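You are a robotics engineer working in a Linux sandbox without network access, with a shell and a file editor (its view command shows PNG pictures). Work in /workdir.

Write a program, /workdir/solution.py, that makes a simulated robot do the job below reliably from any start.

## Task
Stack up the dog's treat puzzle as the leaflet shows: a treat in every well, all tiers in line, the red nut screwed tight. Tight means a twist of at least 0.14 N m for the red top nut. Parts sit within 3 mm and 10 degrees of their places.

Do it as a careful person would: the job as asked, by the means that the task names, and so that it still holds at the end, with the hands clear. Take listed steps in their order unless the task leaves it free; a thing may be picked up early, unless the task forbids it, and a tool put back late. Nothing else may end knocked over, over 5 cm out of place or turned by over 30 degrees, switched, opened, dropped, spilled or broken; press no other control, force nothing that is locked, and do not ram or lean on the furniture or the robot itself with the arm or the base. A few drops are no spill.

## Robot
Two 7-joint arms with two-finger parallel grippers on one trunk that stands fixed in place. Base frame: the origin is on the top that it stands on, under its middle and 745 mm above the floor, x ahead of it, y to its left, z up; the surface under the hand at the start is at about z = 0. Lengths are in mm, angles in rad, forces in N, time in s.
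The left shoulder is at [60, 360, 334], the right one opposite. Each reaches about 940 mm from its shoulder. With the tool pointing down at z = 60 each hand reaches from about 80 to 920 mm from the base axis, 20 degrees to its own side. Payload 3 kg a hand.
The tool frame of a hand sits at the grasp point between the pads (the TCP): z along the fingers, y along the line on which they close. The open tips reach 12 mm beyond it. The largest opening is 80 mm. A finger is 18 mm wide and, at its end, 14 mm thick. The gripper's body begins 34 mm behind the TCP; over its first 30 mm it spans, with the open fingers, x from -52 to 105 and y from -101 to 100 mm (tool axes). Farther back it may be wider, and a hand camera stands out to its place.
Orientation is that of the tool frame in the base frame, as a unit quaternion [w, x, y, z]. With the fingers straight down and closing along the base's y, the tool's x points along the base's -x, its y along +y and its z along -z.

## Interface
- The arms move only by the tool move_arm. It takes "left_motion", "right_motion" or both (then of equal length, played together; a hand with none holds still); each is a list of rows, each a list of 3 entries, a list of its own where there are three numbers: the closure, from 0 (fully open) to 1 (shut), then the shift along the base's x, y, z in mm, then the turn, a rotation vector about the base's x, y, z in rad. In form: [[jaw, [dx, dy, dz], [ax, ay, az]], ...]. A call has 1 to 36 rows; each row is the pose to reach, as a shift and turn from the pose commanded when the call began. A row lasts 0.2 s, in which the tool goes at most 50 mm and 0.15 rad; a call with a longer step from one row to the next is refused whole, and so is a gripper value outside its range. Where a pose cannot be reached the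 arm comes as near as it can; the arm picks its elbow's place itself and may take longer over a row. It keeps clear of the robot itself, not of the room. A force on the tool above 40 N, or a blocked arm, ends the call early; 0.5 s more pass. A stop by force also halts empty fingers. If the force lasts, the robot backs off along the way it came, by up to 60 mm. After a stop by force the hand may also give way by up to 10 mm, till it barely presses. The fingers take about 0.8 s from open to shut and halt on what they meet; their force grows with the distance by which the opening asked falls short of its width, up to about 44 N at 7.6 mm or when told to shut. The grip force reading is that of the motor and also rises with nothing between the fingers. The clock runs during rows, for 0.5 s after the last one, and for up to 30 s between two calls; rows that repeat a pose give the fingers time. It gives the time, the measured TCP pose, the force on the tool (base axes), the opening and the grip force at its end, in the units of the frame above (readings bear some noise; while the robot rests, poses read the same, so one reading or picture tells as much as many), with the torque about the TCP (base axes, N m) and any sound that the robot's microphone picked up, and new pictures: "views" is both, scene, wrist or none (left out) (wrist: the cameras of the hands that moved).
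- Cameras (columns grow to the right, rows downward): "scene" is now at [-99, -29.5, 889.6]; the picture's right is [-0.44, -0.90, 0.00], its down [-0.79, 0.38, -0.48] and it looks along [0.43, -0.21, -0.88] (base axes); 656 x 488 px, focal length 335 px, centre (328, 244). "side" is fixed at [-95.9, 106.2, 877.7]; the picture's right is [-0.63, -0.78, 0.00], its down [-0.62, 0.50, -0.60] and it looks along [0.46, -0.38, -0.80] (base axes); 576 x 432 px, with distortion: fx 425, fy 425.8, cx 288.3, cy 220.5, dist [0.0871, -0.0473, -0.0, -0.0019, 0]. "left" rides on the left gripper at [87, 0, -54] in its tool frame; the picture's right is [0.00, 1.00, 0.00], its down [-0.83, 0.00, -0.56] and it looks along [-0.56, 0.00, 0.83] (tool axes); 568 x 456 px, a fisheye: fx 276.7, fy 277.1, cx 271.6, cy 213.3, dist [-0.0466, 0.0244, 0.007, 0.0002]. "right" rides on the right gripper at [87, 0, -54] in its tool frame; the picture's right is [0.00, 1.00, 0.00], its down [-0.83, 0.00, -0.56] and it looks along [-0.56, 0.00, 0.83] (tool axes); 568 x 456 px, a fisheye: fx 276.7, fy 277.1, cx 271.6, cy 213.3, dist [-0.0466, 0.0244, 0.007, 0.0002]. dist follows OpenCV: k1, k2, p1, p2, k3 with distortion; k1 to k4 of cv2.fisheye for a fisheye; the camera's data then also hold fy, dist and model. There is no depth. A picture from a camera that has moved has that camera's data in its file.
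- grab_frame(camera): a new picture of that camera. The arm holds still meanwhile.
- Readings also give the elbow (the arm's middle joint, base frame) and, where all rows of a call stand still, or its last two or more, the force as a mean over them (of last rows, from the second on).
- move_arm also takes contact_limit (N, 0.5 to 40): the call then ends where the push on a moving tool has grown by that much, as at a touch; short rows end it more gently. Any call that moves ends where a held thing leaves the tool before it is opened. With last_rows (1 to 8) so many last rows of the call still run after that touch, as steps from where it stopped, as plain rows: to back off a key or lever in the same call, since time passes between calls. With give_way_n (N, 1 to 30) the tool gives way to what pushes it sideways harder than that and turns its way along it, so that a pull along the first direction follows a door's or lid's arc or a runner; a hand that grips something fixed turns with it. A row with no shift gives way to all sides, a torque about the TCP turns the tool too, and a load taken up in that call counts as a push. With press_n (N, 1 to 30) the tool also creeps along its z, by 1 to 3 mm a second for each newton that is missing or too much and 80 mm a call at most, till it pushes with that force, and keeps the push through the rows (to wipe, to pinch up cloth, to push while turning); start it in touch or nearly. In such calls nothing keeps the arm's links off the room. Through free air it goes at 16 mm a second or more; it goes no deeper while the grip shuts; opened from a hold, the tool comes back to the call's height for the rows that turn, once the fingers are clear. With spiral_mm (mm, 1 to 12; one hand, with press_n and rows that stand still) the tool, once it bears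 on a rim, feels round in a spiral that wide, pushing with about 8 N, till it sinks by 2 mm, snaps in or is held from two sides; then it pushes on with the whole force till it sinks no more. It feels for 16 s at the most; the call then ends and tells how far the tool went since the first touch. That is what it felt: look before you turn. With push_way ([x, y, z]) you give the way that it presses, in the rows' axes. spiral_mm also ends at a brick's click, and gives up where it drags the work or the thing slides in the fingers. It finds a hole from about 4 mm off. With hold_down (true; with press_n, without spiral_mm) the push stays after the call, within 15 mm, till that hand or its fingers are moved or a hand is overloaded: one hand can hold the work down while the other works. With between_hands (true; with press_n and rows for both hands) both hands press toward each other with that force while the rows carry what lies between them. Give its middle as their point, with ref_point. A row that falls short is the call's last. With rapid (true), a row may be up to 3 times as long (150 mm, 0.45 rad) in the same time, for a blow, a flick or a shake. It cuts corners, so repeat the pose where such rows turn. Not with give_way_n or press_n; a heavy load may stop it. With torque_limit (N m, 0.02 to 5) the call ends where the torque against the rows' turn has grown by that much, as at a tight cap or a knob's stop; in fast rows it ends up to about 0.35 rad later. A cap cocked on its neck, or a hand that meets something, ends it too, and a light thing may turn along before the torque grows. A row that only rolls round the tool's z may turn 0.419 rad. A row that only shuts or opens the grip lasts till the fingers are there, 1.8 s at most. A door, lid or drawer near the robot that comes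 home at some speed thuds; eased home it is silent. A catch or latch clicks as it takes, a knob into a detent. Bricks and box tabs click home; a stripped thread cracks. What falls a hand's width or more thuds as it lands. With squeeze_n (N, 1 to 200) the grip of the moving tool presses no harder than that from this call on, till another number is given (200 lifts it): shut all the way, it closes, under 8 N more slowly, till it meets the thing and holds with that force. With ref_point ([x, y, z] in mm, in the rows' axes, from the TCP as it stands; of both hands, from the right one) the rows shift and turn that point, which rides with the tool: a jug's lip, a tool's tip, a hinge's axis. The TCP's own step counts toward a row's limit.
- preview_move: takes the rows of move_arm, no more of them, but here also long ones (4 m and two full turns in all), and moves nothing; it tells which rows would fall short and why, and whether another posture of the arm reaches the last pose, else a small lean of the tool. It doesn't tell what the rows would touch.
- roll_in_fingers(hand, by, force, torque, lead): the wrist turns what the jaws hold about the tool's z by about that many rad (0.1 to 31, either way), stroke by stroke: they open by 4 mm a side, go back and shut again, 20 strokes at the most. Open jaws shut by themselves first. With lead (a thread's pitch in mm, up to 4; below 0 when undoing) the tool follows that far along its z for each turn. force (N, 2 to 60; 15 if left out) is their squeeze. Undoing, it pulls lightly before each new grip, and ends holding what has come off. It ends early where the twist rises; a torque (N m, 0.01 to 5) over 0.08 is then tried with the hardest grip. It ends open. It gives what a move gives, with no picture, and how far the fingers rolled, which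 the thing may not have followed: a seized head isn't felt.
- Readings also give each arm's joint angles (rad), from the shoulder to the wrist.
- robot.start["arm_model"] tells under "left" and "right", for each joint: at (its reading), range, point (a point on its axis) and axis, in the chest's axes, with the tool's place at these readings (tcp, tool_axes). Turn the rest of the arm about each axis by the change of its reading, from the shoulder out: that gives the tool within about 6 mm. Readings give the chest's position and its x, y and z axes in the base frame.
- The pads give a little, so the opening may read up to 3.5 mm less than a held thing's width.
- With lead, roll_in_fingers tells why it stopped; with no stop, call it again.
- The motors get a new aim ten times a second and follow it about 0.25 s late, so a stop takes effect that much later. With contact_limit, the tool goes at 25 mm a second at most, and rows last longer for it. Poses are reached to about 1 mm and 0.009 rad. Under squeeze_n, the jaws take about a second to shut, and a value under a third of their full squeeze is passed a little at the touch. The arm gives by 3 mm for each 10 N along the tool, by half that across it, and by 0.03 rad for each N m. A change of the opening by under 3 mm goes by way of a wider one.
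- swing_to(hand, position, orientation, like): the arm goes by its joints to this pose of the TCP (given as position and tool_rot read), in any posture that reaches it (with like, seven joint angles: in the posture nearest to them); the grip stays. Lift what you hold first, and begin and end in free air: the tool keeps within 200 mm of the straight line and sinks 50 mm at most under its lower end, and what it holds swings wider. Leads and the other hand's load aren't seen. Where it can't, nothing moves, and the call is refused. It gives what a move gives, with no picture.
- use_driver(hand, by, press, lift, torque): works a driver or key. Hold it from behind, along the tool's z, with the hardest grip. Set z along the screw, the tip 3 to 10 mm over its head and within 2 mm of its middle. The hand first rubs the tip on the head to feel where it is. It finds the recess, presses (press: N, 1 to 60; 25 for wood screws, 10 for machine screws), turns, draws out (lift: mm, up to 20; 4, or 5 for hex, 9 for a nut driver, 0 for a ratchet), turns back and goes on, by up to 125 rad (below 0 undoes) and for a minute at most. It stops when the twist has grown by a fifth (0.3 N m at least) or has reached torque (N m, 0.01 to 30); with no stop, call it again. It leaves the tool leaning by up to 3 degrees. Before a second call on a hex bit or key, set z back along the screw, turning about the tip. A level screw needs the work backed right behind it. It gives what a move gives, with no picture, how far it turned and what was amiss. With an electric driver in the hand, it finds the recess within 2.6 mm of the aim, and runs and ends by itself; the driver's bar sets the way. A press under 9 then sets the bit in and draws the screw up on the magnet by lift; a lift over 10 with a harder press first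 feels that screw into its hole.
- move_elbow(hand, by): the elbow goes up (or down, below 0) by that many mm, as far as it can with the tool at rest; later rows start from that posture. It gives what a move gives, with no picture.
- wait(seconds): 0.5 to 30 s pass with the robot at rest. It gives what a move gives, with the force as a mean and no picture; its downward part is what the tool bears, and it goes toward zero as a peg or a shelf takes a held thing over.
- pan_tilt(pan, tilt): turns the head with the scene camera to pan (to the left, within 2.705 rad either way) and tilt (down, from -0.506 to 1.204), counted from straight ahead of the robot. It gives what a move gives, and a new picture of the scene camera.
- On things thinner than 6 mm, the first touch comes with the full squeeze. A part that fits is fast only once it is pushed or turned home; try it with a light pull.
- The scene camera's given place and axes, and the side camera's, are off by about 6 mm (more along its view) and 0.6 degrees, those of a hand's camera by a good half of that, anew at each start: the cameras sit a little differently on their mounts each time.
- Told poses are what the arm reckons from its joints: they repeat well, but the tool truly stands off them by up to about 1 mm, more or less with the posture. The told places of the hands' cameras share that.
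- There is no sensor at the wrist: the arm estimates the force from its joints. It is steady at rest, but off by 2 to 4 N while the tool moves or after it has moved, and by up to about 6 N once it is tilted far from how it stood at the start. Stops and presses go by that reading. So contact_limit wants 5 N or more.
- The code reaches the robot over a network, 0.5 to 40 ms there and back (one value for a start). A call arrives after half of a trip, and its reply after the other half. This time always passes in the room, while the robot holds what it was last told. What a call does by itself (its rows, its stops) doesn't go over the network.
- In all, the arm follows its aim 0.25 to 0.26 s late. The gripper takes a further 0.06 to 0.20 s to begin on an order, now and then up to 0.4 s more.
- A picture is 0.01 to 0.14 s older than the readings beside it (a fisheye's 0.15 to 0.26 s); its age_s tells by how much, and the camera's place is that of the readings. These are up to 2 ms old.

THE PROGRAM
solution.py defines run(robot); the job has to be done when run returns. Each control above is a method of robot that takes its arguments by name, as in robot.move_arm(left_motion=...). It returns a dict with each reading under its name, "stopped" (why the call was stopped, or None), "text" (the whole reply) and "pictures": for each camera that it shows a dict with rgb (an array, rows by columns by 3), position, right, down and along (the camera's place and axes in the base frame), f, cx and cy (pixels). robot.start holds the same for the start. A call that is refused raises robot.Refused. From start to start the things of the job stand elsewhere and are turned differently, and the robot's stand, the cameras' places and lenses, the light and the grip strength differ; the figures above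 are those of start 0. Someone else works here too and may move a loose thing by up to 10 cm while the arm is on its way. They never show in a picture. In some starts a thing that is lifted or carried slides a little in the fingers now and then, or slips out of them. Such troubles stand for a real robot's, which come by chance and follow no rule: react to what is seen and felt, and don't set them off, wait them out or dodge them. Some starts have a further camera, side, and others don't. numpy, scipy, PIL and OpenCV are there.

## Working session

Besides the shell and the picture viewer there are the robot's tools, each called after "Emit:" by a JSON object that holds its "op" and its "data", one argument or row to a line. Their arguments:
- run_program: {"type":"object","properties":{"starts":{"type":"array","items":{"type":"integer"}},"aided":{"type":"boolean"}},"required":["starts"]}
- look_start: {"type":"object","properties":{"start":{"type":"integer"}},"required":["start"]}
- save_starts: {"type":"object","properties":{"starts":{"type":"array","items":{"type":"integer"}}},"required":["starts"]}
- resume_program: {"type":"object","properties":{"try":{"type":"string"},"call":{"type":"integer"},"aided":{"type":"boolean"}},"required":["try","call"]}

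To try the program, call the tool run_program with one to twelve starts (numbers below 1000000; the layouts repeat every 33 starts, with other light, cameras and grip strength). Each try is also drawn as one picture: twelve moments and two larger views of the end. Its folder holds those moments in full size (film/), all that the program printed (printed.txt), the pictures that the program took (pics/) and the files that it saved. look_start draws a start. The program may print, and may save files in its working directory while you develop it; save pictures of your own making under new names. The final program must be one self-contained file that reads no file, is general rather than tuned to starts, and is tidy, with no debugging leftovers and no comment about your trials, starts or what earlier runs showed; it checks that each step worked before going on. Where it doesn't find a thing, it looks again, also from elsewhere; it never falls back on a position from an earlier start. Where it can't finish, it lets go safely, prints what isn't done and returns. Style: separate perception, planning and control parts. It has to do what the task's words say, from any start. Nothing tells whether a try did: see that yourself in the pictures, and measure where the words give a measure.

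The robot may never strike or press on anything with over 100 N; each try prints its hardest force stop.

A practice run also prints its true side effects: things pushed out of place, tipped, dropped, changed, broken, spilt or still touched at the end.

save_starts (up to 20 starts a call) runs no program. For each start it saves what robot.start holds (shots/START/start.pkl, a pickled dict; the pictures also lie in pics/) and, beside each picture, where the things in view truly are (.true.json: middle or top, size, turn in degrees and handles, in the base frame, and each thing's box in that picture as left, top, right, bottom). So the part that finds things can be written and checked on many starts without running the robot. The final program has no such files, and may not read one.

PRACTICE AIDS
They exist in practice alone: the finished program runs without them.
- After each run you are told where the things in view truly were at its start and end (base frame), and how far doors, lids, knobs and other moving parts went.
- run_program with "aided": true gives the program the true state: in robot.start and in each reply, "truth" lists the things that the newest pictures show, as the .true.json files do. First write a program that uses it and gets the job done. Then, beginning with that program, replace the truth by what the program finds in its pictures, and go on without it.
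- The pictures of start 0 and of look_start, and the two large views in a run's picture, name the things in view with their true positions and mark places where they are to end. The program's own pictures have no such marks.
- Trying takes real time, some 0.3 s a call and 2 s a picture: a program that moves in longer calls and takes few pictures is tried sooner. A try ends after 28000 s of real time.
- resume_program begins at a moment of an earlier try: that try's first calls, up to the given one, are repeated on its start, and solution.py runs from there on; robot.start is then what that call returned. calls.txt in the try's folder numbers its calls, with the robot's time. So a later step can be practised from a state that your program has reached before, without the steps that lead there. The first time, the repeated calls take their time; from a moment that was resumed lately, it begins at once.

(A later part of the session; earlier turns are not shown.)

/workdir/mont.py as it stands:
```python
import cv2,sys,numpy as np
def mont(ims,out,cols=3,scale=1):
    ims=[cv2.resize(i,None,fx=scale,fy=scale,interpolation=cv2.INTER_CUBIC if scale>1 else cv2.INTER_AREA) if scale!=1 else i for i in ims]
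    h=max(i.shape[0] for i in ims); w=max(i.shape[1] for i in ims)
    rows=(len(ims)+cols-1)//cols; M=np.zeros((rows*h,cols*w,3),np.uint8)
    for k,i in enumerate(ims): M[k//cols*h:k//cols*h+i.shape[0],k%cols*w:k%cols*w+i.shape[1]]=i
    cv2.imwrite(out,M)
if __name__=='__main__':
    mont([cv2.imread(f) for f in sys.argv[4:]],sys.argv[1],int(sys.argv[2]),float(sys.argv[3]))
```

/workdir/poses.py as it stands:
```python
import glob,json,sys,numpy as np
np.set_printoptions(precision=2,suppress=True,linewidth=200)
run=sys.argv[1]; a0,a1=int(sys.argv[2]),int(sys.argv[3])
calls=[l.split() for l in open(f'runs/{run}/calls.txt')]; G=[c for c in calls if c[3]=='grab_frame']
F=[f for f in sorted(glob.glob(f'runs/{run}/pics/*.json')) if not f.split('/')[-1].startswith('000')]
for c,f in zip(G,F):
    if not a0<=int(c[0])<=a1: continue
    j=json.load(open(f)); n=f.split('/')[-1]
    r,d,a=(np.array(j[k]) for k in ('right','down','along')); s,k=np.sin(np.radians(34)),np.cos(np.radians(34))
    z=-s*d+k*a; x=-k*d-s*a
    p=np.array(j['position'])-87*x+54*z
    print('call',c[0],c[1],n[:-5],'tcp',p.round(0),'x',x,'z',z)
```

```bash
cd /workdir && ls runs/050_start164 runs/050_start164/pics | head -120; cat runs/050_start164/printed.txt; python3 poses.py 050_start164 165 240
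```

```text
runs/050_start164:
calls.txt
film
film.png
pics
printed.txt
solution.py

runs/050_start164/pics:
000_left.json
000_left.png
000_right.json
000_right.png
000_scene.json
000_scene.png
000_side.json
000_side.png
005_right.json
005_right.png
008_right.json
008_right.png
012_right.json
012_right.png
016_right.json
016_right.png
019_right.json
019_right.png
024_left.json
024_left.png
028_left.json
028_left.png
032_left.json
032_left.png
035_left.json
035_left.png
039_left.json
039_left.png
047_right.json
047_right.png
050_right.json
050_right.png
058_right.json
058_right.png
061_right.json
061_right.png
068_right.json
068_right.png
072_right.json
072_right.png
079_right.json
079_right.png
087_right.json
087_right.png
093_left.json
093_left.png
097_left.json
097_left.png
104_left.json
104_left.png
108_left.json
108_left.png
114_left.json
114_left.png
121_right.json
121_right.png
125_right.json
125_right.png
132_right.json
132_right.png
139_right.json
139_right.png
145_left.json
145_left.png
148_left.json
148_left.png
155_left.json
155_left.png
158_left.json
158_left.png
164_left.json
164_left.png
170_left.json
170_left.png
173_left.json
173_left.png
181_left.json
181_left.png
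184_left.json
184_left.png
191_left.json
191_left.png
197_left.json
197_left.png
201_left.json
201_left.png
209_left.json
209_left.png
214_left.json
214_left.png
221_left.json
221_left.png
227_left.json
227_left.png
233_left.json
233_left.png
237_left.json
237_left.png
241_left.json
241_left.png
249_left.json
249_left.png
253_left.json
253_left.png
259_left.json
259_left.png
265_left.json
265_left.png
271_left.json
271_left.png
274_left.json
Trying again: the orange tier did not slide down the post
Trying again: the treat is not between the fingers
Trying again: the yellow cover is not between the fingers
The puzzle is stacked and its nut is tight.
call 169 249.8 197_left tcp [ 261. -292.  109.] x [-0.7  -0.69  0.19] z [-0.13 -0.14 -0.98]
call 172 252.2 201_left tcp [ 252. -301.   50.] x [-0.71 -0.68  0.19] z [-0.12 -0.15 -0.98]
call 179 266.5 209_left tcp [ 379. -169.  177.] x [ 0.69 -0.68  0.25] z [ 0.18 -0.18 -0.97]
call 184 277.8 214_left tcp [ 325. -236.   98.] x [ 0.58 -0.56  0.59] z [ 0.41 -0.42 -0.81]
call 189 296.2 221_left tcp [ 330. -226.   98.] x [ 0.6  -0.63  0.49] z [ 0.34 -0.35 -0.87]
call 194 316.3 227_left tcp [ 330. -234.   97.] x [ 0.58 -0.61  0.54] z [ 0.36 -0.4  -0.84]
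call 199 336.2 233_left tcp [ 325. -239.   99.] x [ 0.67 -0.57  0.47] z [ 0.33 -0.33 -0.88]
call 203 339.3 237_left tcp [ 327. -236.  183.] x [ 0.64 -0.63  0.44] z [ 0.32 -0.31 -0.9 ]
call 207 343.4 241_left tcp [ 435. -142.   70.] x [ 0.45 -0.77  0.45] z [ 0.23 -0.39 -0.89]
call 215 351.3 249_left tcp [ 443. -155.  111.] x [ 0.49 -0.87 -0.  ] z [-0.  0. -1.]
call 218 353.6 253_left tcp [ 447. -161.   51.] x [ 0.5  -0.87 -0.01] z [-0.  0. -1.]
call 224 361.7 259_left tcp [ 389. -181.  177.] x [ 0.71 -0.71 -0.01] z [-0.01  0.   -1.  ]
call 230 371.5 265_left tcp [ 334. -239.  185.] x [ 0.65 -0.76  0.  ] z [ 0.   -0.01 -1.  ]
call 235 377.2 271_left tcp [ 158. -214.  101.] x [ 0.84  0.48 -0.27] z [-0.23 -0.13 -0.96]
call 238 379.8 274_left tcp [ 147. -221.   43.] x [ 0.84  0.48 -0.27] z [-0.23 -0.14 -0.96]
```

```bash
cd /workdir && sed -n 322,562p src/c_plan.py
```

```text
            cost = abs(offset) / 40 + 3 * abs(pitch)
            if quarters == 2:
                cost = 2 + 6 * (PITCHES.max() - pitch) if offset > END_OFFSET and pitch > 0.5 else cost + 7
            yield cost + 8 * abs(lean), pads, part.pose if slight else leant @ rolled.T, slight and not quarters


def round_grips(part):
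    """The same for a treat or the nut. One that lies askew is taken so that it can be righted, if possible."""
    middle = part.pose[:3, 3]
    if tilt_of(part.pose) < LEVEL_ENOUGH:
        for yaw, pitch, roll in product(YAWS, PITCHES, (0, 0.2, -0.2)):
            axes = tool_axes(yaw, pitch) @ turn((roll, 0, 0))
            pads = frame(axes, middle + UP * HANDLING[part.shape].grip_height)
            yield 4 * abs(pitch) + 8 * abs(roll), pads, frame(about_z(yaw), middle), not roll
        for yaw, pitch in product(YAWS, np.radians((-20, -25, -30, 40, 46, 51))):
            off_middle = about_z(yaw) @ (5 * np.sign(pitch), 0, HANDLING[part.shape].grip_height + 0.5)
            pads = frame(tool_axes(yaw, pitch), middle + off_middle)
            yield 2 + 2 * abs(pitch), pads, frame(about_z(yaw), middle), False
        return
    lean, tilt = np.arctan2(part.pose[1, 2], part.pose[0, 2]), tilt_of(part.pose)
    places = ((0, 1.5), (4.5, 1.5), (-4.5, 1.5), (0, 6), (0, 12))
    for yaw, pitch, (along, up) in product(lean + YAWS, np.radians((0, -10, -18, -27, 15, 30, 42, 47)), places):
        askew = wrap(lean - yaw, np.pi) * (slope_of(part.pose) > LEVEL_ENOUGH)
        if up > 2 and abs(askew) < 1.3 or along and abs(askew) > 0.3:
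            continue
        settled = frame(about_z(-askew * (abs(askew) < 0.6)) @ part.pose[:3, :3], middle)
        pads = frame(tool_axes(yaw, pitch), middle + about_z(yaw) @ (along, 0, up))
        left = abs(righting(part.shape, inverse(pads) @ settled)[1])
        rights_it = abs(askew) < 0.6 and left < max(np.radians(35), tilt - np.radians(50))
        cost = 4 * (left - max(0, tilt - np.pi / 2)) + 5 * abs(askew) if rights_it else 7 + abs(np.sin(2 * askew))
        yield cost + abs(pitch) + (abs(along) + up) / 5, pads, settled, False


def grips(part):
    """(cost, grip) for the ways to take hold of a part. In a narrow place the fingers open less, or
    come down to one side and draw the part over as they close."""
    found = []
    for cost, pads, settled, square in (slab_grips if part.shape.half else round_grips)(part):
        in_hand = inverse(backed(pads, PAD)) @ settled
        width = part.shape.height if on_edge(part.shape, in_hand) else 2 * part.shape.radius
        for more, spare, aside in ((0, 16, 0), (0.8, 8, 0), (1.6, 24, 8), (1.6, 24, -8)):
            found.append((cost + more, Grip(pads @ shift(0, aside, -PAD), in_hand, width + spare, square)))
        if abs(pads[2, 0]) > 0.3:
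            found.append((cost + 1, Grip(backed(pads, PAD), in_hand, width + 10, square, plumb=True)))
    return found


def touches(face, yaws, pitches, fingers):
    """(cost, grip) for the ways to set fingertips on the middle of a face. fingers gives pairs of
    the opening, and the place between or under the tips along the tool's y."""
    for yaw, pitch, (opening, aside) in product(yaws, pitches, fingers):
        axes = tool_axes(yaw, pitch)
        lowest_edge = axes @ (-9 * np.sign(pitch), aside, FINGER_REACH)
        yield 3 * abs(pitch), Grip(face @ frame(axes, -lowest_edge), None, opening, False, plumb=True)


def on_edge(shape, in_hand):
    """Whether it is a slab that is held across its thickness."""
    return shape.half and abs(in_hand[1, 2]) > 0.7


def righting(shape, in_hand):
    """The tool's pitch that brings a held part nearest to level, and the tilt that is left."""
    if shape.half:
        needed = wrap(np.arctan2(in_hand[2, 0], in_hand[0, 0]), np.pi)
    else:
        needed = np.arctan2(in_hand[0, 2], -in_hand[2, 2])
    pitch = np.clip(needed, *PITCH_RANGE)
    return pitch, needed - pitch


def way_down(shape, in_hand, spot, yaw):
    """Tool poses that set a held part down on a spot. A slab on edge is leant so that it settles top up."""
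    lean = 0.6 * np.sign(in_hand[1, 2]) * bool(on_edge(shape, in_hand))
    tool = frame(turn(about_z(yaw)[:, 0] * lean) @ tool_axes(yaw, righting(shape, in_hand)[0]))
    corners = carry(tool, box_corners(hand_boxes(2 * shape.radius + 12)))
    held = tool @ in_hand
    lowest = min(carry(held, shape.rims())[:, 2].min(), corners[..., 2].min() - 1.5)
    tool[:3, 3] = spot - (held[0, 3], held[1, 3], lowest - 0.5)
    return [raised(tool, 45), tool]


def way_over(shape, in_hand, spot, yaw):
    """Tool poses that turn over a slab held by its end. Its far end is set down past the upright, and
    it pivots between the pads as they come down along an arc, which widens so that it cannot jam."""
    pads, end, steep = carry(inverse(in_hand), PAD * UP), shape.half + shape.radius, np.radians(70)
    lever = np.array([-abs(pads[0]) - end, 0, pads[2] + shape.height / 2])
    first = (0, steep, righting(shape, in_hand)[0] + steep - np.pi)
    arc = []
    for wider, rise, pitch in np.linspace(first, (10, 0.05, -0.15), 9):
        point = spot + about_z(yaw) @ (about_y(rise) @ lever + (end - wider, 0, 0.5))
        arc.append(backed(frame(tool_axes(yaw, pitch), point), PAD))
    return [raised(arc[0], 30), *arc]


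def seat_poses(step, seat, in_hand):
    """Tool poses that hold a part at its seat, or over it where the fingers cannot follow."""
    shape = SHAPES[step.kind]
    tools = [seat @ frame(about_z(yaw)) @ inverse(in_hand) for yaw in ((0, np.pi) if shape.half else YAWS)]
    if shape is not TREAT:
        return tools
    rim = seat[2, 3] - TREAT.height / 2 + WELL_DEPTH
    tips = box_corners(hand_boxes(2 * TREAT.radius)[:4]).reshape(-1, 3)
    return [raised(tool, rim + 3 - carry(tool, tips)[:, 2].min()) for tool in tools]


class Planner:
    """Chooses hands, grips, postures and routes. The idle arm is taken to be parked."""

    def __init__(self, start, world):
        self.world = world
        self.arms = {hand: Arm(start, hand) for hand in HANDS}
        self.stand = np.vstack([trunk_balls()] + [arm.foot() for arm in self.arms.values()])
        self.banned = []  # (hand, tool pose) that the robot failed to reach
        self.relay_cost = RELAY_COST  # of laying a part down to grip it anew; it rises each time within a step

    def start_afresh(self):
        self.banned, self.relay_cost = [], RELAY_COST

    def obstacles(self, hand, without=None, idle=None, stack=True, swinging=False):
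        """The robot wants more room between its arms in a swing than in a straight move."""
        other = other_hand(hand)
        body = self.arms[other].body(PARKED[other] if idle is None else idle) + (0, 0, 0, 55 if swinging else 17)
        shoulder = balls(self.arms[hand].shoulder, 110)
        return Obstacles(self.world, body, np.vstack([self.stand, shoulder]), without, stack)

    def reach(self, hand, poses, boxes, obstacles, least=3.0):
        """The best posture for a way through these poses, or None."""
        arm = self.arms[hand]
        if any(h == hand and np.abs(pose - end)[:3, :3].max() < 0.2 and np.linalg.norm((pose - end)[:3, 3]) < 25
               for h, pose in self.banned for end in poses):
            return None
        if np.linalg.norm(carry(poses[-1], -arm.WRIST * UP) - arm.shoulder) > arm.SPAN:
            return None
        room = obstacles.room_along(poses, boxes, least)
        if room is None:
            return None
        tried = []
        for last in arm.easy_postures(poses[-1]):
            if any(np.linalg.norm(last - before) < 0.35 for before in tried):
                continue
            if len(tried) == 8:
                break
            tried.append(last)
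            back = [last]
            for pose in poses[-2::-1]:
                back.append(arm.nearest(pose, back[-1]))
                if back[-1] is None:
                    break
            else:
                link_room = min(obstacles.room_for_links(arm.chain(posture)[1]) for posture in back)
                if link_room > 2:
                    tightness = 0.25 * max(0, least + 7 - room) + 0.04 * max(0, 35 - link_room)
                    return Reach(hand, poses, back[-1], arm.strain(np.array(back)).max() + tightness)
        return None

    # ---- looking ----

    def viewpoint(self, hand, point, distance, unlike, pitches):
        """A pose from which the hand's camera looks down on a point, from a new side if it can."""
        obstacles, boxes = self.obstacles(hand, swinging=True), hand_boxes(FULL_OPENING)
        candidates = []
        for yaw in YAWS:
            for pitch in np.radians(pitches):
                axes = tool_axes(yaw, pitch)
                camera = np.asarray(point) - axes @ CAMERA_AXIS * distance
                sight = np.linspace(camera, point, 12)[:7]
                if (cdist(sight, obstacles.tall[:, :3]) > obstacles.tall[:, 3] + 5).all():
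                    alike = sum(max(0, np.cos(yaw - used) + 0.4) ** 2 for used in unlike)
                    candidates.append((0.6 - pitch + alike, frame(axes, camera - axes @ CAMERA_PLACE)))
        return cheapest(candidates, lambda tool: self.reach(hand, [tool], boxes, obstacles, least=30))

    def lookout(self, reach, part):
        """A posture beside the top of a way down, from which a held slab does not hide the stack."""
        arm, top = self.arms[reach.hand], reach.poses[0]
        obstacles, boxes = self.obstacles(reach.hand), hand_boxes(2 * part.shape.radius + 10)
        found = [self.straight(arm, reach.posture, top[:3, 1] * aside + UP * 10, boxes, obstacles, 10)
                 for aside in (85, -85)]
        return min((posture for posture in found if posture is not None), key=arm.strain, default=reach.posture)

    # ---- picking and placing ----

    def grasp(self, hand, grip, obstacles, least=3.0):
        return self.reach(hand, [grip.off(HOVER), grip.tool], hand_boxes(grip.opening), obstacles, least)

    def adjust(self, pick, before):
        """Fits a pick to a part whose pose was thought to be another. Returns whether it still suits."""
        part, grip, hand = pick.part, pick.grip, pick.reach.hand
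        axis_moved = (slope_of if part.shape is TREAT else tilt_of)(inverse(before) @ part.pose)
        if apart(before, part.pose) > 25 or axis_moved > (0.08 if part.shape.half else 0.2):
            return False
        change = part.pose @ inverse(before) if part.shape.half else shift(*(part.pose - before)[:3, 3])
        grip.tool = change @ grip.tool
        pick.reach.poses = [grip.off(HOVER), grip.tool]
        return self.obstacles(hand, part).room_along(pick.reach.poses, hand_boxes(grip.opening), 0.1) is not None

    def placing(self, hand, part, step, in_hand, near=None):
        """The way down to a step's seat with the part in the hand."""
        if abs(righting(part.shape, in_hand)[0]) > np.radians(3 if part.shape is NUT else 20) and near is None:
            return None
        seat, obstacles = self.world.seat(step), self.obstacles(hand, part, stack=False)
        boxes = hand_boxes(2 * part.shape.radius + 10)
        clear = self.world.base[2, 3] + POST_TOP + 14
        candidates = []
        for tool in seat_poses(step, seat, in_hand):
            above = max(30.0, clear + part.shape.height / 2 - (tool @ in_hand)[2, 3])
            turning = 0 if near is None else np.linalg.norm(turn_between(near, tool))
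            post_hides = tool[:2, 0] @ unit((self.world.base - seat)[:2, 3]) > 0.8
            candidates.append((turning * (0.2 if near is None else 1.0) + post_hides, [raised(tool, above), tool]))
        return cheapest(candidates, lambda poses: self.reach(hand, poses, boxes, obstacles, least=2.0))

    def direct_pick(self, part, step, busy, limit=RELAY_COST):
        """The best grip with which one hand can bring the part all the way to its seat."""
        obstacles = {hand: self.obstacles(hand, part) for hand in HANDS}
        placings = {}

        def evaluate(candidate):
            hand, grip = candidate
            key = (hand, tuple(np.round(grip.in_hand, 2).ravel() + 0.0))
            reach = placings.get(key, True) and self.grasp(hand, grip, obstacles[hand])
            if reach and key not in placings:
                placings[key] = self.placing(hand, part, step, grip.in_hand)
            return reach and placings[key] and Pick(part, grip, reach, True, reach.cost + placings[key].cost)

        return cheapest([(cost + 0.3 * (hand != busy), (hand, grip)) for cost, grip in grips(part)
                         for hand in HANDS if grip.square and cost < limit], evaluate)

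    def any_pick(self, part, busy, limit=np.inf):
        obstacles = {hand: self.obstacles(hand, part) for hand in HANDS}
        least = 1.2 if self.world.off_base(part) < 0 else 3.0

        def evaluate(candidate):
            hand, grip = candidate
            reach = self.grasp(hand, grip, obstacles[hand], least)
            return reach and Pick(part, grip, reach, False, reach.cost + self.relay_cost)

        return cheapest([(cost + 0.3 * (hand != busy), (hand, grip))
                         for cost, grip in grips(part) for hand in HANDS if cost < limit], evaluate)

    def pick(self, step, busy):
        """What to take next for a step, with which hand and how. Parts on the base go first, then
```

```bash
cd /workdir && cd runs/050_start164/pics && python3 /workdir/mont.py /workdir/m164.png 3 0.9 201_left.png 209_left.png 214_left.png 221_left.png 233_left.png 237_left.png 259_left.png 265_left.png 191_left.png; sed -n 170,232p ../calls.txt | cut -c1-260
```

```text
170 251.2 s move_arm
171 252.2 s wait
172 252.2 s grab_frame
173 254.1 s move_arm
174 255.4 s move_arm
175 257.2 s move_arm
176 258.5 s move_arm
177 265.4 s swing_to
178 266.4 s wait
179 266.5 s grab_frame
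180 267.8 s move_arm
181 270.7 s move_arm
182 276.8 s move_arm
183 277.8 s wait
184 277.8 s grab_frame
185 278.8 s move_arm
186 280.2 s move_arm
187 295.1 s move_arm
188 296.2 s wait
189 296.2 s grab_frame
190 296.9 s move_arm
191 298.1 s move_arm
192 315.3 s move_arm
193 316.3 s wait
194 316.3 s grab_frame
195 317.1 s move_arm
196 318.2 s move_arm
197 335.1 s move_arm
198 336.1 s wait
199 336.2 s grab_frame
200 336.9 s move_arm
201 338.3 s move_arm
202 339.3 s wait
203 339.3 s grab_frame
204 340.9 s move_arm
205 342.4 s swing_to
206 343.4 s wait
207 343.4 s grab_frame
208 344.4 s move_arm
209 345.4 s move_arm
210 346.6 s move_arm
211 347.5 s move_arm
212 349.4 s swing_to
213 350.3 s move_arm
214 351.3 s wait
215 351.3 s grab_frame
216 352.6 s move_arm
217 353.6 s wait
218 353.6 s grab_frame
219 356.2 s move_arm
220 358.0 s move_arm
221 359.5 s move_arm
222 360.7 s swing_to
223 361.7 s wait
224 361.7 s grab_frame
225 363.1 s move_arm
226 367.1 s move_arm
227 368.9 s move_arm
228 370.4 s move_arm
229 371.5 s wait
230 371.5 s grab_frame
231 374.2 s swing_to
232 375.1 s move_arm
```

View /workdir/m164.png

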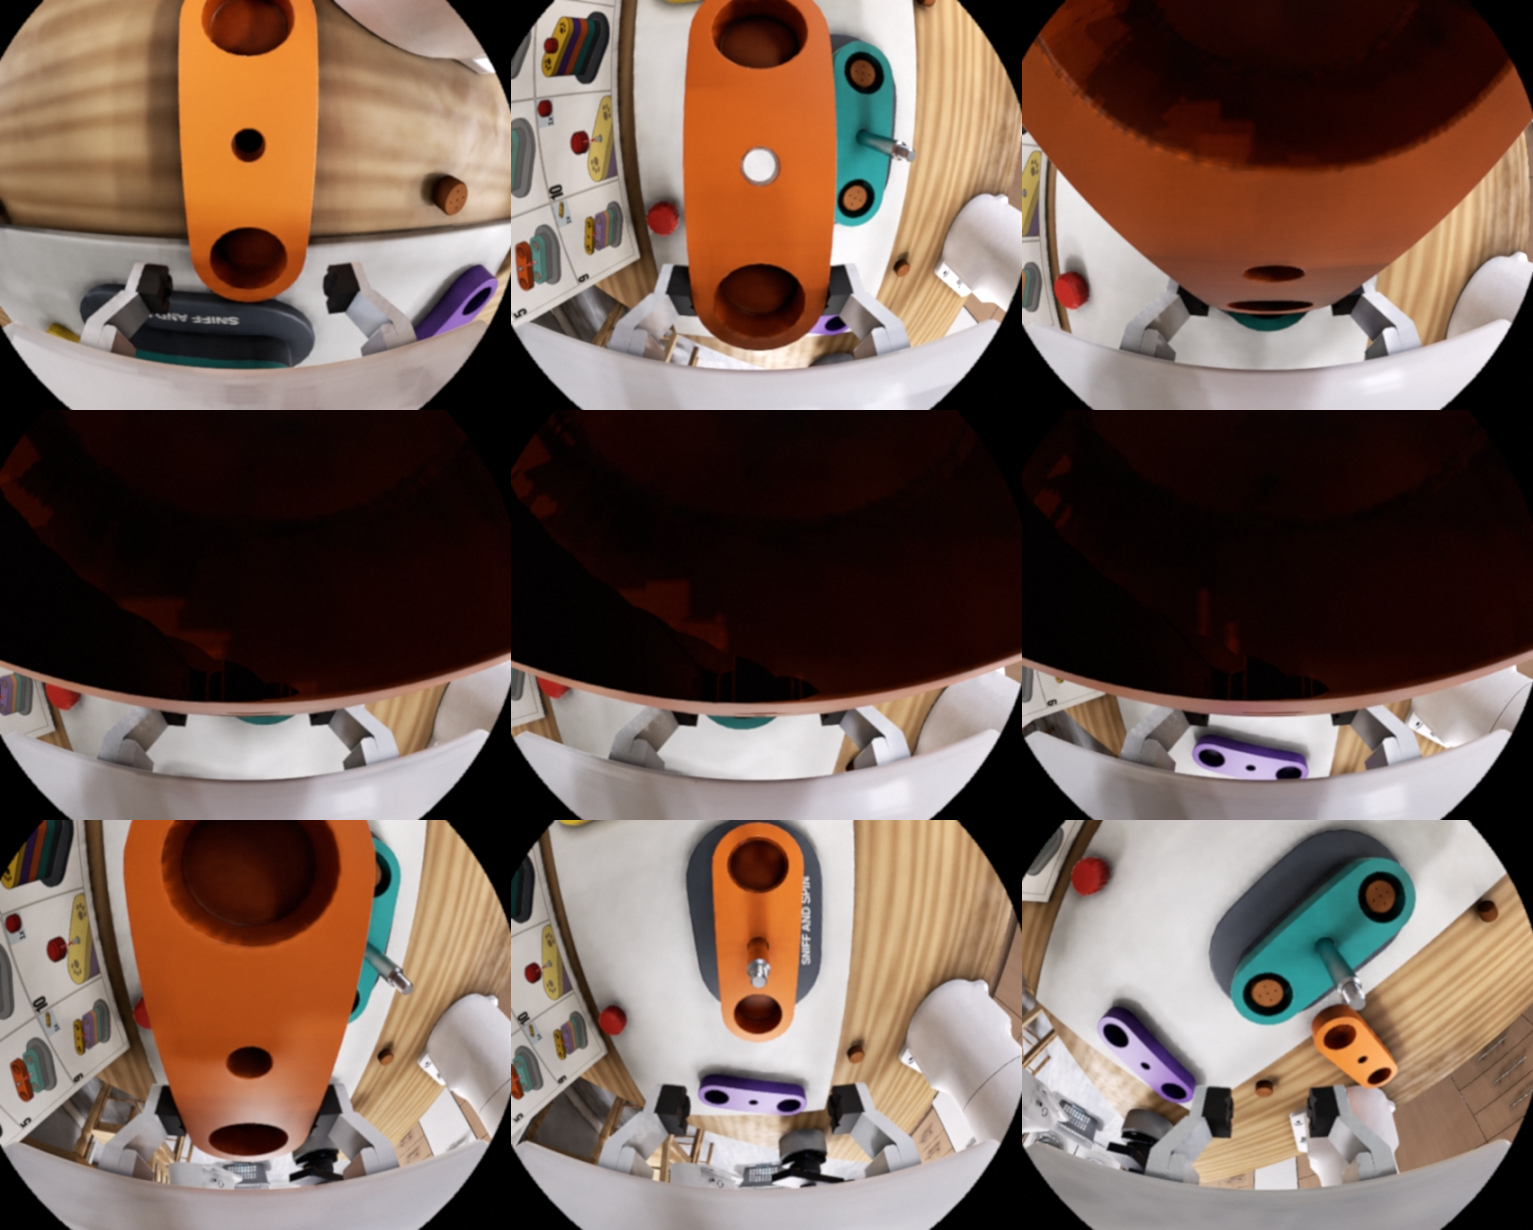

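```bash
cd /workdir && sed -n 1,336p src/a_head.py
```

```text
"""Stacks the dog's treat puzzle on its base and screws the red nut tight.

Lengths are in mm and angles in rad. A pose is a 4 x 4 matrix, in the robot's base frame unless
it says otherwise. The file has four parts: the things, perception, planning and control.
"""
import copy
from collections import deque
from dataclasses import dataclass, field
from functools import cache
from itertools import islice, product

import cv2
import numpy as np
from scipy.ndimage import gaussian_filter1d, maximum_filter
from scipy.spatial.distance import cdist
from scipy.spatial.transform import Rotation

HANDS = ("left", "right")
UP = np.array([0.0, 0.0, 1.0])
CAMERA_PLACE, CAMERA_AXIS = np.array([87.0, 0, -54]), np.array([-0.56, 0, 0.83])  # in the tool's frame


# ======================================================================================
# Geometry and the things of the job
# ======================================================================================

def frame(rotation=None, position=(0, 0, 0)):
    pose = np.eye(4)
    if rotation is not None:
        pose[:3, :3] = rotation
    pose[:3, 3] = position
    return pose


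def shift(x=0.0, y=0.0, z=0.0):
    return frame(None, (x, y, z))


def turn(vector):
    return Rotation.from_rotvec(vector).as_matrix()


def turn_between(start, end):
    """The rotation vector, in base axes, that takes one pose's axes to another's."""
    return Rotation.from_matrix(end[:3, :3] @ start[:3, :3].T).as_rotvec()


def about_z(angle):
    c, s, o = np.cos(angle), np.sin(angle), np.zeros(np.shape(angle))
    return np.stack([c, -s, o, s, c, o, o, o, o + 1], -1).reshape(np.shape(angle) + (3, 3))


def about_y(angle):
    c, s, o = np.cos(angle), np.sin(angle), np.zeros(np.shape(angle))
    return np.stack([c, o, s, o, o + 1, o, -s, o, c], -1).reshape(np.shape(angle) + (3, 3))


def level(x, y, z, yaw=0.0):
    return frame(about_z(yaw), (x, y, z))


def raised(pose, by):
    return shift(z=by) @ pose


def at_height(pose, z):
    return raised(pose, z - pose[2, 3])


def inverse(pose):
    return frame(pose[:3, :3].T, -pose[:3, :3].T @ pose[:3, 3])


def carry(pose, points):
    return np.asarray(points, float) @ pose[:3, :3].T + pose[:3, 3]


def unit(vectors):
    return vectors / np.maximum(np.linalg.norm(vectors, axis=-1, keepdims=True), 1e-9)


def yaw_of(pose):
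    return np.arctan2(pose[1, 0], pose[0, 0])


def tilt_of(pose):
    return np.arccos(np.clip(pose[2, 2], -1, 1))


def slope_of(pose):
    """The tilt, whichever face is up."""
    return min(tilt_of(pose), np.pi - tilt_of(pose))


def turned_over(pose):
    return pose @ np.diag([1.0, -1.0, -1.0, 1.0])


def apart(one, other):
    """The level distance between two poses."""
    return np.linalg.norm(one[:2, 3] - other[:2, 3])


def wrap(angle, period=2 * np.pi):
    return (angle + period / 2) % period - period / 2


@dataclass(frozen=True)
class Prism:
    """A slab with round corners, centred on its frame and long along x; a disc if half is 0."""
    half: float  # of the straight stretch along x
    radius: float
    height: float
    openings: tuple = ()  # (x, radius) of the wells and holes in its top
    half_across: float = 0.0
    bevels: tuple = ((0, 0), (0, 0))  # (inset, height) at its foot and at its top
    underside: tuple = ()  # the openings in it

    def profile(self):
        """(inset, z) of each rim, from the foot up."""
        (foot_inset, foot), (top_inset, top) = self.bevels
        end = self.height / 2
        return [*dict.fromkeys([(foot_inset, -end), (0, foot - end), (0, end - top), (top_inset, end)])]

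    def outline(self, spacing):
        """Points round the outline at z = 0, and their outward normals."""
        count = 2 * max(4, round(np.pi * self.radius / spacing / 2))
        angles = (np.arange(count) + 0.5) * np.pi / count - np.pi / 2
        normals = [np.stack([np.cos(angles), np.sin(angles), 0 * angles], 1)]
        points = [normals[0] * self.radius + np.sign(normals[0]) * (self.half, self.half_across, 0)]
        for axis, half, beside in ((0, self.half, self.half_across), (1, self.half_across, self.half)):
            count = int(2 * half / spacing)
            along = half * (1 - (2 * np.arange(count) + 1) / max(count, 1))
            normals.append(np.tile(np.eye(3)[1 - axis], (count, 1)))
            points.append(np.outer(along, np.eye(3)[axis]) + normals[-1] * (beside + self.radius))
        points, normals = np.vstack(points), np.vstack(normals)
        return np.vstack([points, -points]), np.vstack([normals, -normals])

    def rims(self, spacing=6.0):
        points = self.outline(spacing)[0]
        return np.vstack([points + UP * self.height / 2, points - UP * self.height / 2])

    def outside(self, points):
        """How far points in its frame lie outside the outline, seen along z."""
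        x, y = np.abs(points[..., 0]) - self.half, np.abs(points[..., 1]) - self.half_across
        return np.hypot(np.maximum(x, 0), np.maximum(y, 0)) + np.minimum(np.maximum(x, y), 0) - self.radius

    def skin(self, spacing=6.0):
        """Points on the rims, round the waist and over both faces."""
        xs = np.arange(-self.half - self.radius, self.half + self.radius, spacing * 1.5)
        grid = np.array([(x, y, 0.0) for x in xs for y in xs])
        face = grid[self.outside(grid) < -2]
        lift = UP * self.height / 2
        return np.vstack([self.rims(spacing), self.outline(spacing)[0], face + lift, face - lift])


WELL_X, WELL_RADIUS, WELL_DEPTH, HOLE_RADIUS = 53.0, 18.0, 18.0, 6.5
WELLS = ((-WELL_X, WELL_RADIUS), (WELL_X, WELL_RADIUS))
HOLE = ((0, HOLE_RADIUS),)
TREAT = Prism(0, 11.9, 15, bevels=((1.5, 1.5), (1.5, 1.5)))
TIER = Prism(53, 27, 22, WELLS + HOLE, underside=HOLE)
COVER = Prism(53, 27, 14, HOLE, underside=HOLE)
NUT = Prism(0, 17.3, 22.5, bevels=((2.5, 3), (3.8, 5.2)), underside=((0, 4.3),))
NUT_PITCH = 1.25

# The base's frame lies in the middle of its underside.
PLATE = Prism(40, 60, 10)
BOSS = Prism(53, 27, 24, WELLS)
POST = Prism(0, 6, 79)
STUD = Prism(0, 4, 14)
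BOSS_TOP = PLATE.height + BOSS.height
POST_TOP = BOSS_TOP + POST.height + STUD.height
BASE = ((PLATE, shift(z=PLATE.height / 2)),
        (BOSS, shift(z=BOSS_TOP - BOSS.height / 2)),
        (POST, shift(z=BOSS_TOP + POST.height / 2)),
        (STUD, shift(z=POST_TOP - STUD.height / 2)))

# The board's frame lies in the middle of its top.
BOARD = Prism(310, 0, 10, half_across=155)

# The leaflet's frame lies in the middle of its lower edge, with y toward its back.
LEAFLET_WIDTH, LEAFLET_LEAN, LEAFLET_HEIGHT, LEAFLET_DEPTH = 420.0, 136.0, 265.0, 193.0
SHEET = Prism(LEAFLET_WIDTH / 2, 0, 1, half_across=np.hypot(LEAFLET_LEAN, LEAFLET_HEIGHT) / 2)
SHEET_PLACE = frame(turn((np.arctan2(LEAFLET_HEIGHT, LEAFLET_LEAN), 0, 0)),
                    (0, LEAFLET_LEAN / 2, LEAFLET_HEIGHT / 2))

SHAPES = {"treat": TREAT, "teal": TIER, "orange": TIER, "purple": TIER, "yellow": COVER, "red": NUT}
TITLES = {"treat": "treat", "teal": "teal tier", "orange": "orange tier", "purple": "purple tier",
          "yellow": "yellow cover", "red": "red nut"}


@dataclass(eq=False)
class Part:
    kind: str
    pose: np.ndarray
    seated: bool = False
    views: list = field(default_factory=list)  # the pictures that show it as it lies now

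    @property
    def shape(self):
        return SHAPES[self.kind]

    @property
    def foot(self):
        return carry(self.pose, self.shape.rims())[:, 2].min()


@dataclass
class Load:
    """A part between the fingers."""
    hand: str
    part: Part
    in_hand: np.ndarray  # its pose in the tool's frame
    square: bool  # whether it sits true enough to be seated
    sightings: list = field(default_factory=list)  # its pose in the tool's frame, by each picture so far


@dataclass(frozen=True)
class Step:
    """One picture of the leaflet: a kind of part, and its middle in the base's frame."""
    kind: str
    x: float
    z: float


def leaflet_steps():
    steps, top = [], BOSS_TOP
    for kind in ("teal", "orange", "purple", "yellow"):
        steps += [Step("treat", x, top - WELL_DEPTH + TREAT.height / 2) for x in (-WELL_X, WELL_X)]
        steps.append(Step(kind, 0.0, top + SHAPES[kind].height / 2))
        top += SHAPES[kind].height
    return steps + [Step("red", 0.0, top + NUT.height / 2)]


@dataclass
class World:
    """What is known of the things on the table."""
    board: np.ndarray
    base: np.ndarray
    leaflet: np.ndarray
    parts: list = field(default_factory=list)
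    load: Load = None

    def lacking(self, kind):
        """How many parts of a kind are not accounted for."""
        known = self.parts + ([self.load.part] if self.load else [])
        return sum(step.kind == kind for step in leaflet_steps()) - sum(part.kind == kind for part in known)

    def off_board(self, points):
        """How far points lie outside the board's outline; below 0 over it."""
        return BOARD.outside(carry(inverse(self.board), points))

    def ground(self, points, margin=0.0):
        return np.where(self.off_board(points) < margin, BOARD.height, 0.0)

    def support(self, points):
        """The height at which a small part would rest: on the ground, the base, a slab or in a well."""
        heights = self.ground(points)
        for shape, pose in self.solids():
            if shape.half:
                local = carry(inverse(pose), points)
                off_well = np.hypot(np.abs(local[..., 0]) - WELL_X, local[..., 1])
                top = pose[2, 3] + shape.height / 2 - WELL_DEPTH * (off_well < 12) * (shape in (TIER, BOSS))
                heights = np.maximum(heights, top * (shape.outside(local) < 0))
        return heights

    def top_slab(self):
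        """The uppermost tier or cover on the base, or None."""
        slabs = [part for part in self.parts if part.seated and part.shape.half]
        return max(slabs, key=lambda part: part.pose[2, 3], default=None)

    def twist(self):
        """How far the uppermost slab is out of line with the base."""
        slab = self.top_slab()
        return wrap(yaw_of(slab.pose) - yaw_of(self.base), np.pi) if slab else 0.0

    def seat(self, step):
        return self.base @ level(0, 0, step.z, self.twist() if step.x else 0.0) @ shift(step.x)

    def move_base(self, pose):
        for part in self.parts:
            if part.seated:
                part.pose = pose @ inverse(self.base) @ part.pose
        self.base = pose

    def solids(self):
        """(prism, pose) of the base's pieces and of the parts."""
        return [(shape, self.base @ place) for shape, place in BASE] + [(part.shape, part.pose) for part in self.parts]

    def post(self):
        return self.solids()[2:4]

    def occluders(self, part, eye):
        """The solids beside a part that may hide it from an eye, or be taken for it."""
        rims = carry(part.pose, part.shape.rims(12))
        rays = rims + unit(eye - rims) * np.arange(6, 150, 6)[:, None, None]
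        found = []
        for shape, pose in self.solids():
            local = carry(inverse(pose), rays)
            between = ((shape.outside(local) < 3) & (np.abs(local[..., 2]) < shape.height / 2)).any()
            confusing = (shape is TREAT or not part.shape.half) and pose[2, 3] + shape.height / 2 > rims[:, 2].min() + 3
            if (between or confusing) and shape.outside(carry(inverse(pose), part.pose[:3, 3])) > 0:
                found.append((shape, pose))
        return found

    def off_base(self, part):
        """How far a part's middle lies outside the base's outline."""
        return PLATE.outside(carry(inverse(self.base), part.pose[:3, 3]))

    def loose(self, kind=None):
        return [part for part in self.parts if not part.seated and kind in (None, part.kind)]


FINGER_REACH = 12.0
FULL_OPENING = 80.0
HAND_BOXES = np.array([  # lowest and highest corner, in the tool's frame
    [(-24, -102, -108), (24, 102, -34)],  # body
    [(-56, -17, -85), (-24, 17, -47)],  # plug
    [(68, -16, -90), (106, 16, -48)],  # camera
    [(24, -12, -110), (70, 12, -78)],  # its stalk
    [(-44, -44, -170), (44, 44, -104)],  # wrist
    [(-28, -100, -160), (28, 100, -104)],  # its handle and cable
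], float)
BOX_CORNERS = np.array([(i, j, k) for i in (0, 1) for j in (0, 1) for k in (0, 1)])


def hand_boxes(opening):
    side = opening / 2
    fingers = [[(-9, side, -6), (9, side + 14.5, FINGER_REACH)],
               [(-11, side, -34), (11, side + 26, -6)]]
    mirrored = [[(low[0], -high[1], low[2]), (high[0], -low[1], high[2])] for low, high in fingers]
    return np.concatenate([fingers, mirrored, HAND_BOXES])


def box_corners(boxes):
    return np.stack([boxes[:, BOX_CORNERS[:, i], i] for i in range(3)], -1)
```

```bash
cd /workdir && grep -n "^def \|^class " src/b_see.py && sed -n '/^def follow_load/,/^def [a-z_]*(/p' src/b_see.py && sed -n '/^def follow_stack/,$p' src/b_see.py && sed -n '/^class World/,/^def /p' src/b_see.py; cat devlog.py; cat rp.py
```

```text
7:def ramp(values, low, high):
11:class Unknown:
29:class Camera:
37:class View:
120:def colour_layers(rgb, white):
146:class Body(Unknown):
155:def prism_edges(shape, pose, eye, layer, spacing):
185:def find_edges(view, layer, points, tangents, outward, search):
215:def fit(bodies, views, searches=(8, 5, 3, 2), cameras=False):
256:def board_body(pose):
260:def leaflet_body(pose):
264:def base_body(pose, bare=True):
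269:def part_body(kind, pose, spread=LYING, axes=None):
275:class Plan:
326:def find_stage(view):
361:def printed(view, leaflet):
370:def settle_stage(world, views):
388:def spread_of(pose):
392:def open_ground(world, view, kind):
400:def lowered(world, shape, pose):
406:def leaning_body(world, kind, guess, downhill, angle):
417:def marks_agree(shape, pose, views):
434:def resting_bodies(world, kind, guess):
454:def tumbled_bodies(kind, guess, views):
477:def sights_of(world, part, views):
482:def examine(world, kind, guess, views):
510:def find_parts(world, views, kinds=("teal", "orange", "purple", "yellow", "red", "treat")):
534:def best_views(world, part, views, count=4):
543:def follow_parts(world, view, target=None):
570:def follow_stack(world, views):
600:def pinpoint(part, views):
608:def follow_load(load, view):
627:def fit_disc(views, seat, radius, z, layer):
634:def fit_well(views, seat):
640:def fit_treat_in_well(views, seat):
645:def fit_on_post(kind, views, seat):
def follow_load(load, view):
    """Refits how the load sits between the fingers. One picture cannot tell how far off a small
    part is, so one that has slid no longer counts as sitting true."""
    slab = bool(load.part.shape.half)
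    spread = (6, 1.5, 3, 0.005, 0.1, 0.01) if slab else (5, 2, 0.01, 0.001, 0.001, 0.001)
    near, far = (part_body(load.part.kind, view.tool @ load.in_hand, spread, view.tool[:3, :3]) for _ in range(2))
    fit([near], [view], (6, 4, 3, 2))
    fit([far], [view], (25, 16, 10, 6, 4, 3, 2))
    body = far if far.quality > near.quality + 0.1 else near
    if body.quality < 0.3:
        return
    seen = inverse(view.tool) @ body.pose
    if slab or abs(seen[0, 3] - load.in_hand[0, 3]) > 3.5:
        load.in_hand, load.square, load.sightings = seen, load.square and slab, []
        return
    load.sightings.append(seen)
    load.in_hand = load.in_hand + (seen - load.in_hand) / (len(load.sightings) + np.array([[1], [0], [1], [1]]))


def fit_disc(views, seat, radius, z, layer):
def follow_stack(world, views):
    """Refits the base from its plate and from the top of the stack. Returns whether it was seen."""
    slab, before = world.top_slab(), world.base
    shape, layer = (slab.shape, slab.kind) if slab else (PLATE, "dark")
    for searches in ((6, 4, 3, 2, 2), (14, 10, 6, 4, 3, 2, 2)):
        slabs = [(part.shape, part.pose) for part in world.parts if part.shape.half]
        top = base = base_body(world.base, bare=slab is None)
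        base.views = [view.without(world.post() + slabs) for view in views]
        if slab:
            top = part_body(slab.kind, slab.pose)
            top.views = [view.without(world.post()) for view in views]
        top.spread[2] = 0.6
        fit([base, top] if slab else [base], [], searches)
        if top.quality > 0.3 and top.seen > 0.2:
            yaw = yaw_of(base.pose)
            if slab and (base.quality < 0.55 or base.seen < 0.4):
                yaw = yaw_of(world.base) + turn_between(slab.pose, top.pose)[2]
            world.move_base(level(*top.pose[:2, 3], world.base[2, 3], yaw))
            if slab:
                slab.pose = at_height(top.pose, slab.pose[2, 3])
            return True
        plan = Plan(world.base[:2, 3], 160, 2.5)
        height = slab.pose[2, 3] + shape.height / 2 if slab else BOARD.height + 15
        for _, found in plan.find(plan.lay(views[-1:], layer, height), shape, 10, 0.35):
            yaw = yaw_of(world.base) + wrap(yaw_of(found) - yaw_of(world.base), np.pi)
            world.move_base(level(*found[:2, 3], world.base[2, 3], yaw))
    world.move_base(before)
    return False


def pinpoint(part, views):
    """Refits a part's place from the pictures of one approach, which share the arm's own error."""
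    body = part_body(part.kind, part.pose, (5, 5, 0.6, 0.001, 0.001, 0.05 if part.shape.half else 0.001))
    fit([body], views, (3, 2, 2))
    if body.quality > 0.3:
        part.pose = body.pose


def follow_load(load, view):
    """Refits how the load sits between the fingers. One picture cannot tell how far off a small
    part is, so one that has slid no longer counts as sitting true."""
    slab = bool(load.part.shape.half)
    spread = (6, 1.5, 3, 0.005, 0.1, 0.01) if slab else (5, 2, 0.01, 0.001, 0.001, 0.001)
    near, far = (part_body(load.part.kind, view.tool @ load.in_hand, spread, view.tool[:3, :3]) for _ in range(2))
    fit([near], [view], (6, 4, 3, 2))
    fit([far], [view], (25, 16, 10, 6, 4, 3, 2))
    body = far if far.quality > near.quality + 0.1 else near
    if body.quality < 0.3:
        return
    seen = inverse(view.tool) @ body.pose
    if slab or abs(seen[0, 3] - load.in_hand[0, 3]) > 3.5:
        load.in_hand, load.square, load.sightings = seen, load.square and slab, []
        return
    load.sightings.append(seen)
    load.in_hand = load.in_hand + (seen - load.in_hand) / (len(load.sightings) + np.array([[1], [0], [1], [1]]))


def fit_disc(views, seat, radius, z, layer):
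    """The seat, shifted to where the pictures show a level disc at height z over it; or None."""
    body = Body([(Prism(0, radius, 0.01), shift(z=z), layer)], seat, (5, 5, 0.01, 0.001, 0.001, 0.001))
    fit([body], views, (8, 6, 4, 3, 2))
    return body.pose if body.quality > 0.55 else None


def fit_well(views, seat):
    """A treat's seat, refitted from the rim of its well."""
    found = fit_disc(views, seat, WELL_RADIUS, WELL_DEPTH - TREAT.height / 2, "shade")
    return seat if found is None or apart(found, seat) > 3 else found


def fit_treat_in_well(views, seat):
    """The pose of the treat that lies flat in a well, or None."""
    return fit_disc(views, seat, TREAT.radius - 0.6, TREAT.height / 2, "light")


def fit_on_post(kind, views, seat):
    """The pose of a slab or the nut that sits on the post, at whatever height and twist; or None."""
    twists = (0, 0.25, -0.25) if SHAPES[kind].half else (0,)
    bodies = [part_body(kind, seat @ level(0, 0, z, twist), (0.5, 0.5, 6, 0.001, 0.001, 0.3))
              for z, twist in product((0, 6, 12), twists)]
    for body in bodies:
        fit([body], views, (7, 5, 3, 2))
    body = max(bodies, key=lambda body: body.quality)
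    return body.pose if body.quality > 0.35 and apart(body.pose, seat) < 4 else None


# ---- development only ----
import pickle as _pickle, time as _time, traceback as _tb
_REPLAY=None; _SEEN=[]; _EXP=None
class _Logged:
    """Logs the calls; the first ones may be played back from an earlier log."""
    def __init__(s,robot,replay=None):
        s._r=robot; s.Refused=robot.Refused; s.replay=replay or []; s.start=replay[0][2] if replay else robot.start
        s.log=[('start',{},s.start)]; s.truth=s.start.get('truth'); s.clock=0
    def __getattr__(s,name):
        def call(**k):
            if len(s.log)<len(s.replay):
                n,k0,o=s.replay[len(s.log)]
                if n!=name: raise SystemExit(f'replay differs at {len(s.log)}: log has {n}, program calls {name}')
                s.log.append((n,k0,o))
                if isinstance(o,tuple): raise s.Refused(o[1])
            else:
                try: o=getattr(s._r,name)(**k)
                except s.Refused as e:
                    s.log.append((name,k,('refused',str(e)))); print(f'   !{len(s.log)-1} refused',name,str(e)[:160]); raise
                s.log+=_slim([(name,k,o)])
                if o.get('stopped') and not any(x in str(o['stopped']) for x in ('as much as was asked','it sank','rose to the')): print(f'   !{len(s.log)-1}',name,str(o['stopped'])[:110])
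            if o.get('truth'): s.truth=o['truth']
            s.clock=o.get('clock',s.clock)
            return o
        return call
_TRACE=[]; _SHORT=[]
def _say(short,*long):
    _TRACE.append(' '.join(map(str,long))); _SHORT.append(short)
    if _LOUD: print(*long)
_LOUD=False
def _trace(r):
    f=lambda v:'['+' '.join(f'{x:.1f}' for x in v)+']'
    def wrap_(name,after):
        g=getattr(Job,name)
        def h(self,*a,**k):
            o=g(self,*a,**k); after(self,o,*a); return o
        setattr(Job,name,h)
    def took(j,o,pick):
        _say(not j.world.load and 'p' or not pick.to_seat and 'r' or '',f'{len(r.log)-1} t{r.clock:.0f} take {pick.part.kind} {j.busy[0]} {f(pick.part.pose[:3,3])} tilt {np.degrees(tilt_of(pick.part.pose)):.0f}','' if j.world.load else 'REPLAN','' if pick.to_seat else 'RELAY')
    def seated(j,o,step):
        e=''
        if r.truth:
            T=[t for t in r.truth if step.kind in t['name'].split()]; B=[t for t in r.truth if t['name']=='puzzle base']
            if T and B:
                s=j.world.seat(step)[:3,3]; t=min(T,key=lambda t:np.linalg.norm(t['centre']-s)); b=B[0]
                d=carry(inverse(level(*b['centre'][:2],10,np.radians(b['yaw']))),t['centre']); d[0]-=step.x*np.sign(d[0]*step.x); d[2]-=step.z
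                e=f"true off {f(d)} tilt {t['tilt']}"+(f" yaw {wrap(t['yaw']-b['yaw'],180):.0f}" if SHAPES[step.kind].half else '')
        _say((f'{np.hypot(*d[:2]):.1f}' if e else step.kind[0])+'.' if o else 'MEND',f'{len(r.log)-1} t{r.clock:.0f}   check {step.kind} {o} {_SEEN.pop() if _SEEN else ""} {e}'); _SEEN.clear()
    wrap_("take",took); wrap_('check_treat',seated); wrap_('check_on_post',seated)
    wrap_('drag',lambda j,o,part,st:print(f'{len(r.log)-1} t{r.clock:.0f} dragged {part.kind} by {f(st.way)} now {f(part.pose[:3,3])}'))
    G=globals(); g1,g2=G['fit_treat_in_well'],G['fit_on_post']
    def h1(views,seat):
        o=g1(views,seat); _SEEN.append(f'{len(views)}v '+('none' if o is None else f((inverse(seat)@o)[:2,3]))); return o
    def h2(kind,views,seat):
        o=g2(kind,views,seat); _SEEN.append(f'{len(views)}v '+('none' if o is None else f([*(inverse(seat)@o)[:3,3],np.degrees(turn_between(seat,o)[2])]))); return o
    G['fit_treat_in_well'],G['fit_on_post']=h1,h2
    wrap_('survey',lambda j,o:_say(f'S{len(j.world.parts)}',f'{len(r.log)-1} t{r.clock:.0f} survey',len(j.world.parts),'parts; mounts',*[f(j.hands.cameras[h].mount.pose[:3,3]) for h in HANDS]))
def _slim(log):
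    return [(n,k,{**o,'text':o.get('text') if n!='wait' else '','pictures':{c:{**p,'rgb':None} for c,p in (o.get('pictures') or {}).items()}} if isinstance(o,dict) else o) for n,k,o in log]
def _load(run):
    import glob,json
    L=_pickle.load(open(f'/workdir/runs/{run}/log.pkl','rb')); F={}
    dirs=[run]+L[0][1].get('before',[])
    for d in dirs:
        for f in sorted(glob.glob(f'/workdir/runs/{d}/pics/*.json')):
            if 'true' in f: continue
            j=json.load(open(f)); F.setdefault((f.split('_')[-1][:-5],tuple(j['position']),tuple(j['along']),j.get('age_s')),f[:-4]+'png')
    for n,k,o in L:
        if isinstance(o,dict):
            for c,p in o['pictures'].items():
                f=F.get((c,tuple(p['position']),tuple(p['along']),p.get('age_s'))) or f'/workdir/runs/{dirs[-1]}/pics/000_{c}.png'
                p['rgb']=cv2.imread(f)[...,::-1].copy(); p['file']=f
    return L
_run=run
def run(robot,replay=None):
    if _REPLAY: replay=_load(_REPLAY[0])[:_REPLAY[1]+1]
    r=_Logged(robot,replay); t=_time.time(); _trace(r)
    if _EXP: _EXP(r)
    if _REPLAY: r.log[0][1]['before']=[_REPLAY[0]]+replay[0][1].get('before',[])
    try: _run(r)
    finally:
        if type(robot).__name__!='Off': _pickle.dump(_slim(r.log),open('log.pkl','wb'))
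        if type(robot).__name__!='Off': open('trace.txt','w').write('\n'.join(_TRACE)+'\n')
        print(*filter(None,_SHORT))
        import resource; print('MB',resource.getrusage(0).ru_maxrss//1024,'real',round(_time.time()-t),'s; cpu',round(_time.process_time()),'calls',len(r.log))
"""Offline replay: from rp import *; hooks; play(run, upto)"""
import sys,pickle,numpy as np,glob
from mont import mont
np.set_printoptions(precision=1,suppress=True,linewidth=220)
def boot(run,own=True):
    """own: the code that made the run; else the present one"""
    src=open(f'runs/{run}/solution.py').read() if own else ''.join(open(f).read() for f in ('src/a_head.py','src/b_see.py','src/c_plan.py','src/d_control.py','devlog.py'))
    G={'__name__':'sol'}; import types; m=types.ModuleType('sol'); sys.modules['sol']=m; G=m.__dict__
    exec(compile(src,'sol','exec'),G); G['_REPLAY']=None
    for f in ('devworld.py','devsee.py'): exec(compile(open(f).read(),f,'exec'),G)
    G['LOG']=m._load(run); return m
class Off:
    offline=1
    class Refused(Exception): pass
    def __getattr__(s,n):
        def f(**k): raise SystemExit('end of log')
        return f
def hook(m,name,after,cls=None):
    o=cls or m; g=getattr(o,name)
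    def h(*a,**k):
        r=g(*a,**k); after(r,*a); return r
    setattr(o,name,h)
def play(m,upto=None,quiet=True):
    if quiet:
        m.print=lambda *a,**k:None
    I=m.Job.__init__
    def init(s,robot): I(s,robot); m.JOB=s; m.R=robot
    m.Job.__init__=init
    try: m.run(Off(),m.LOG[:upto])
    except SystemExit as e: print('--',e)
```

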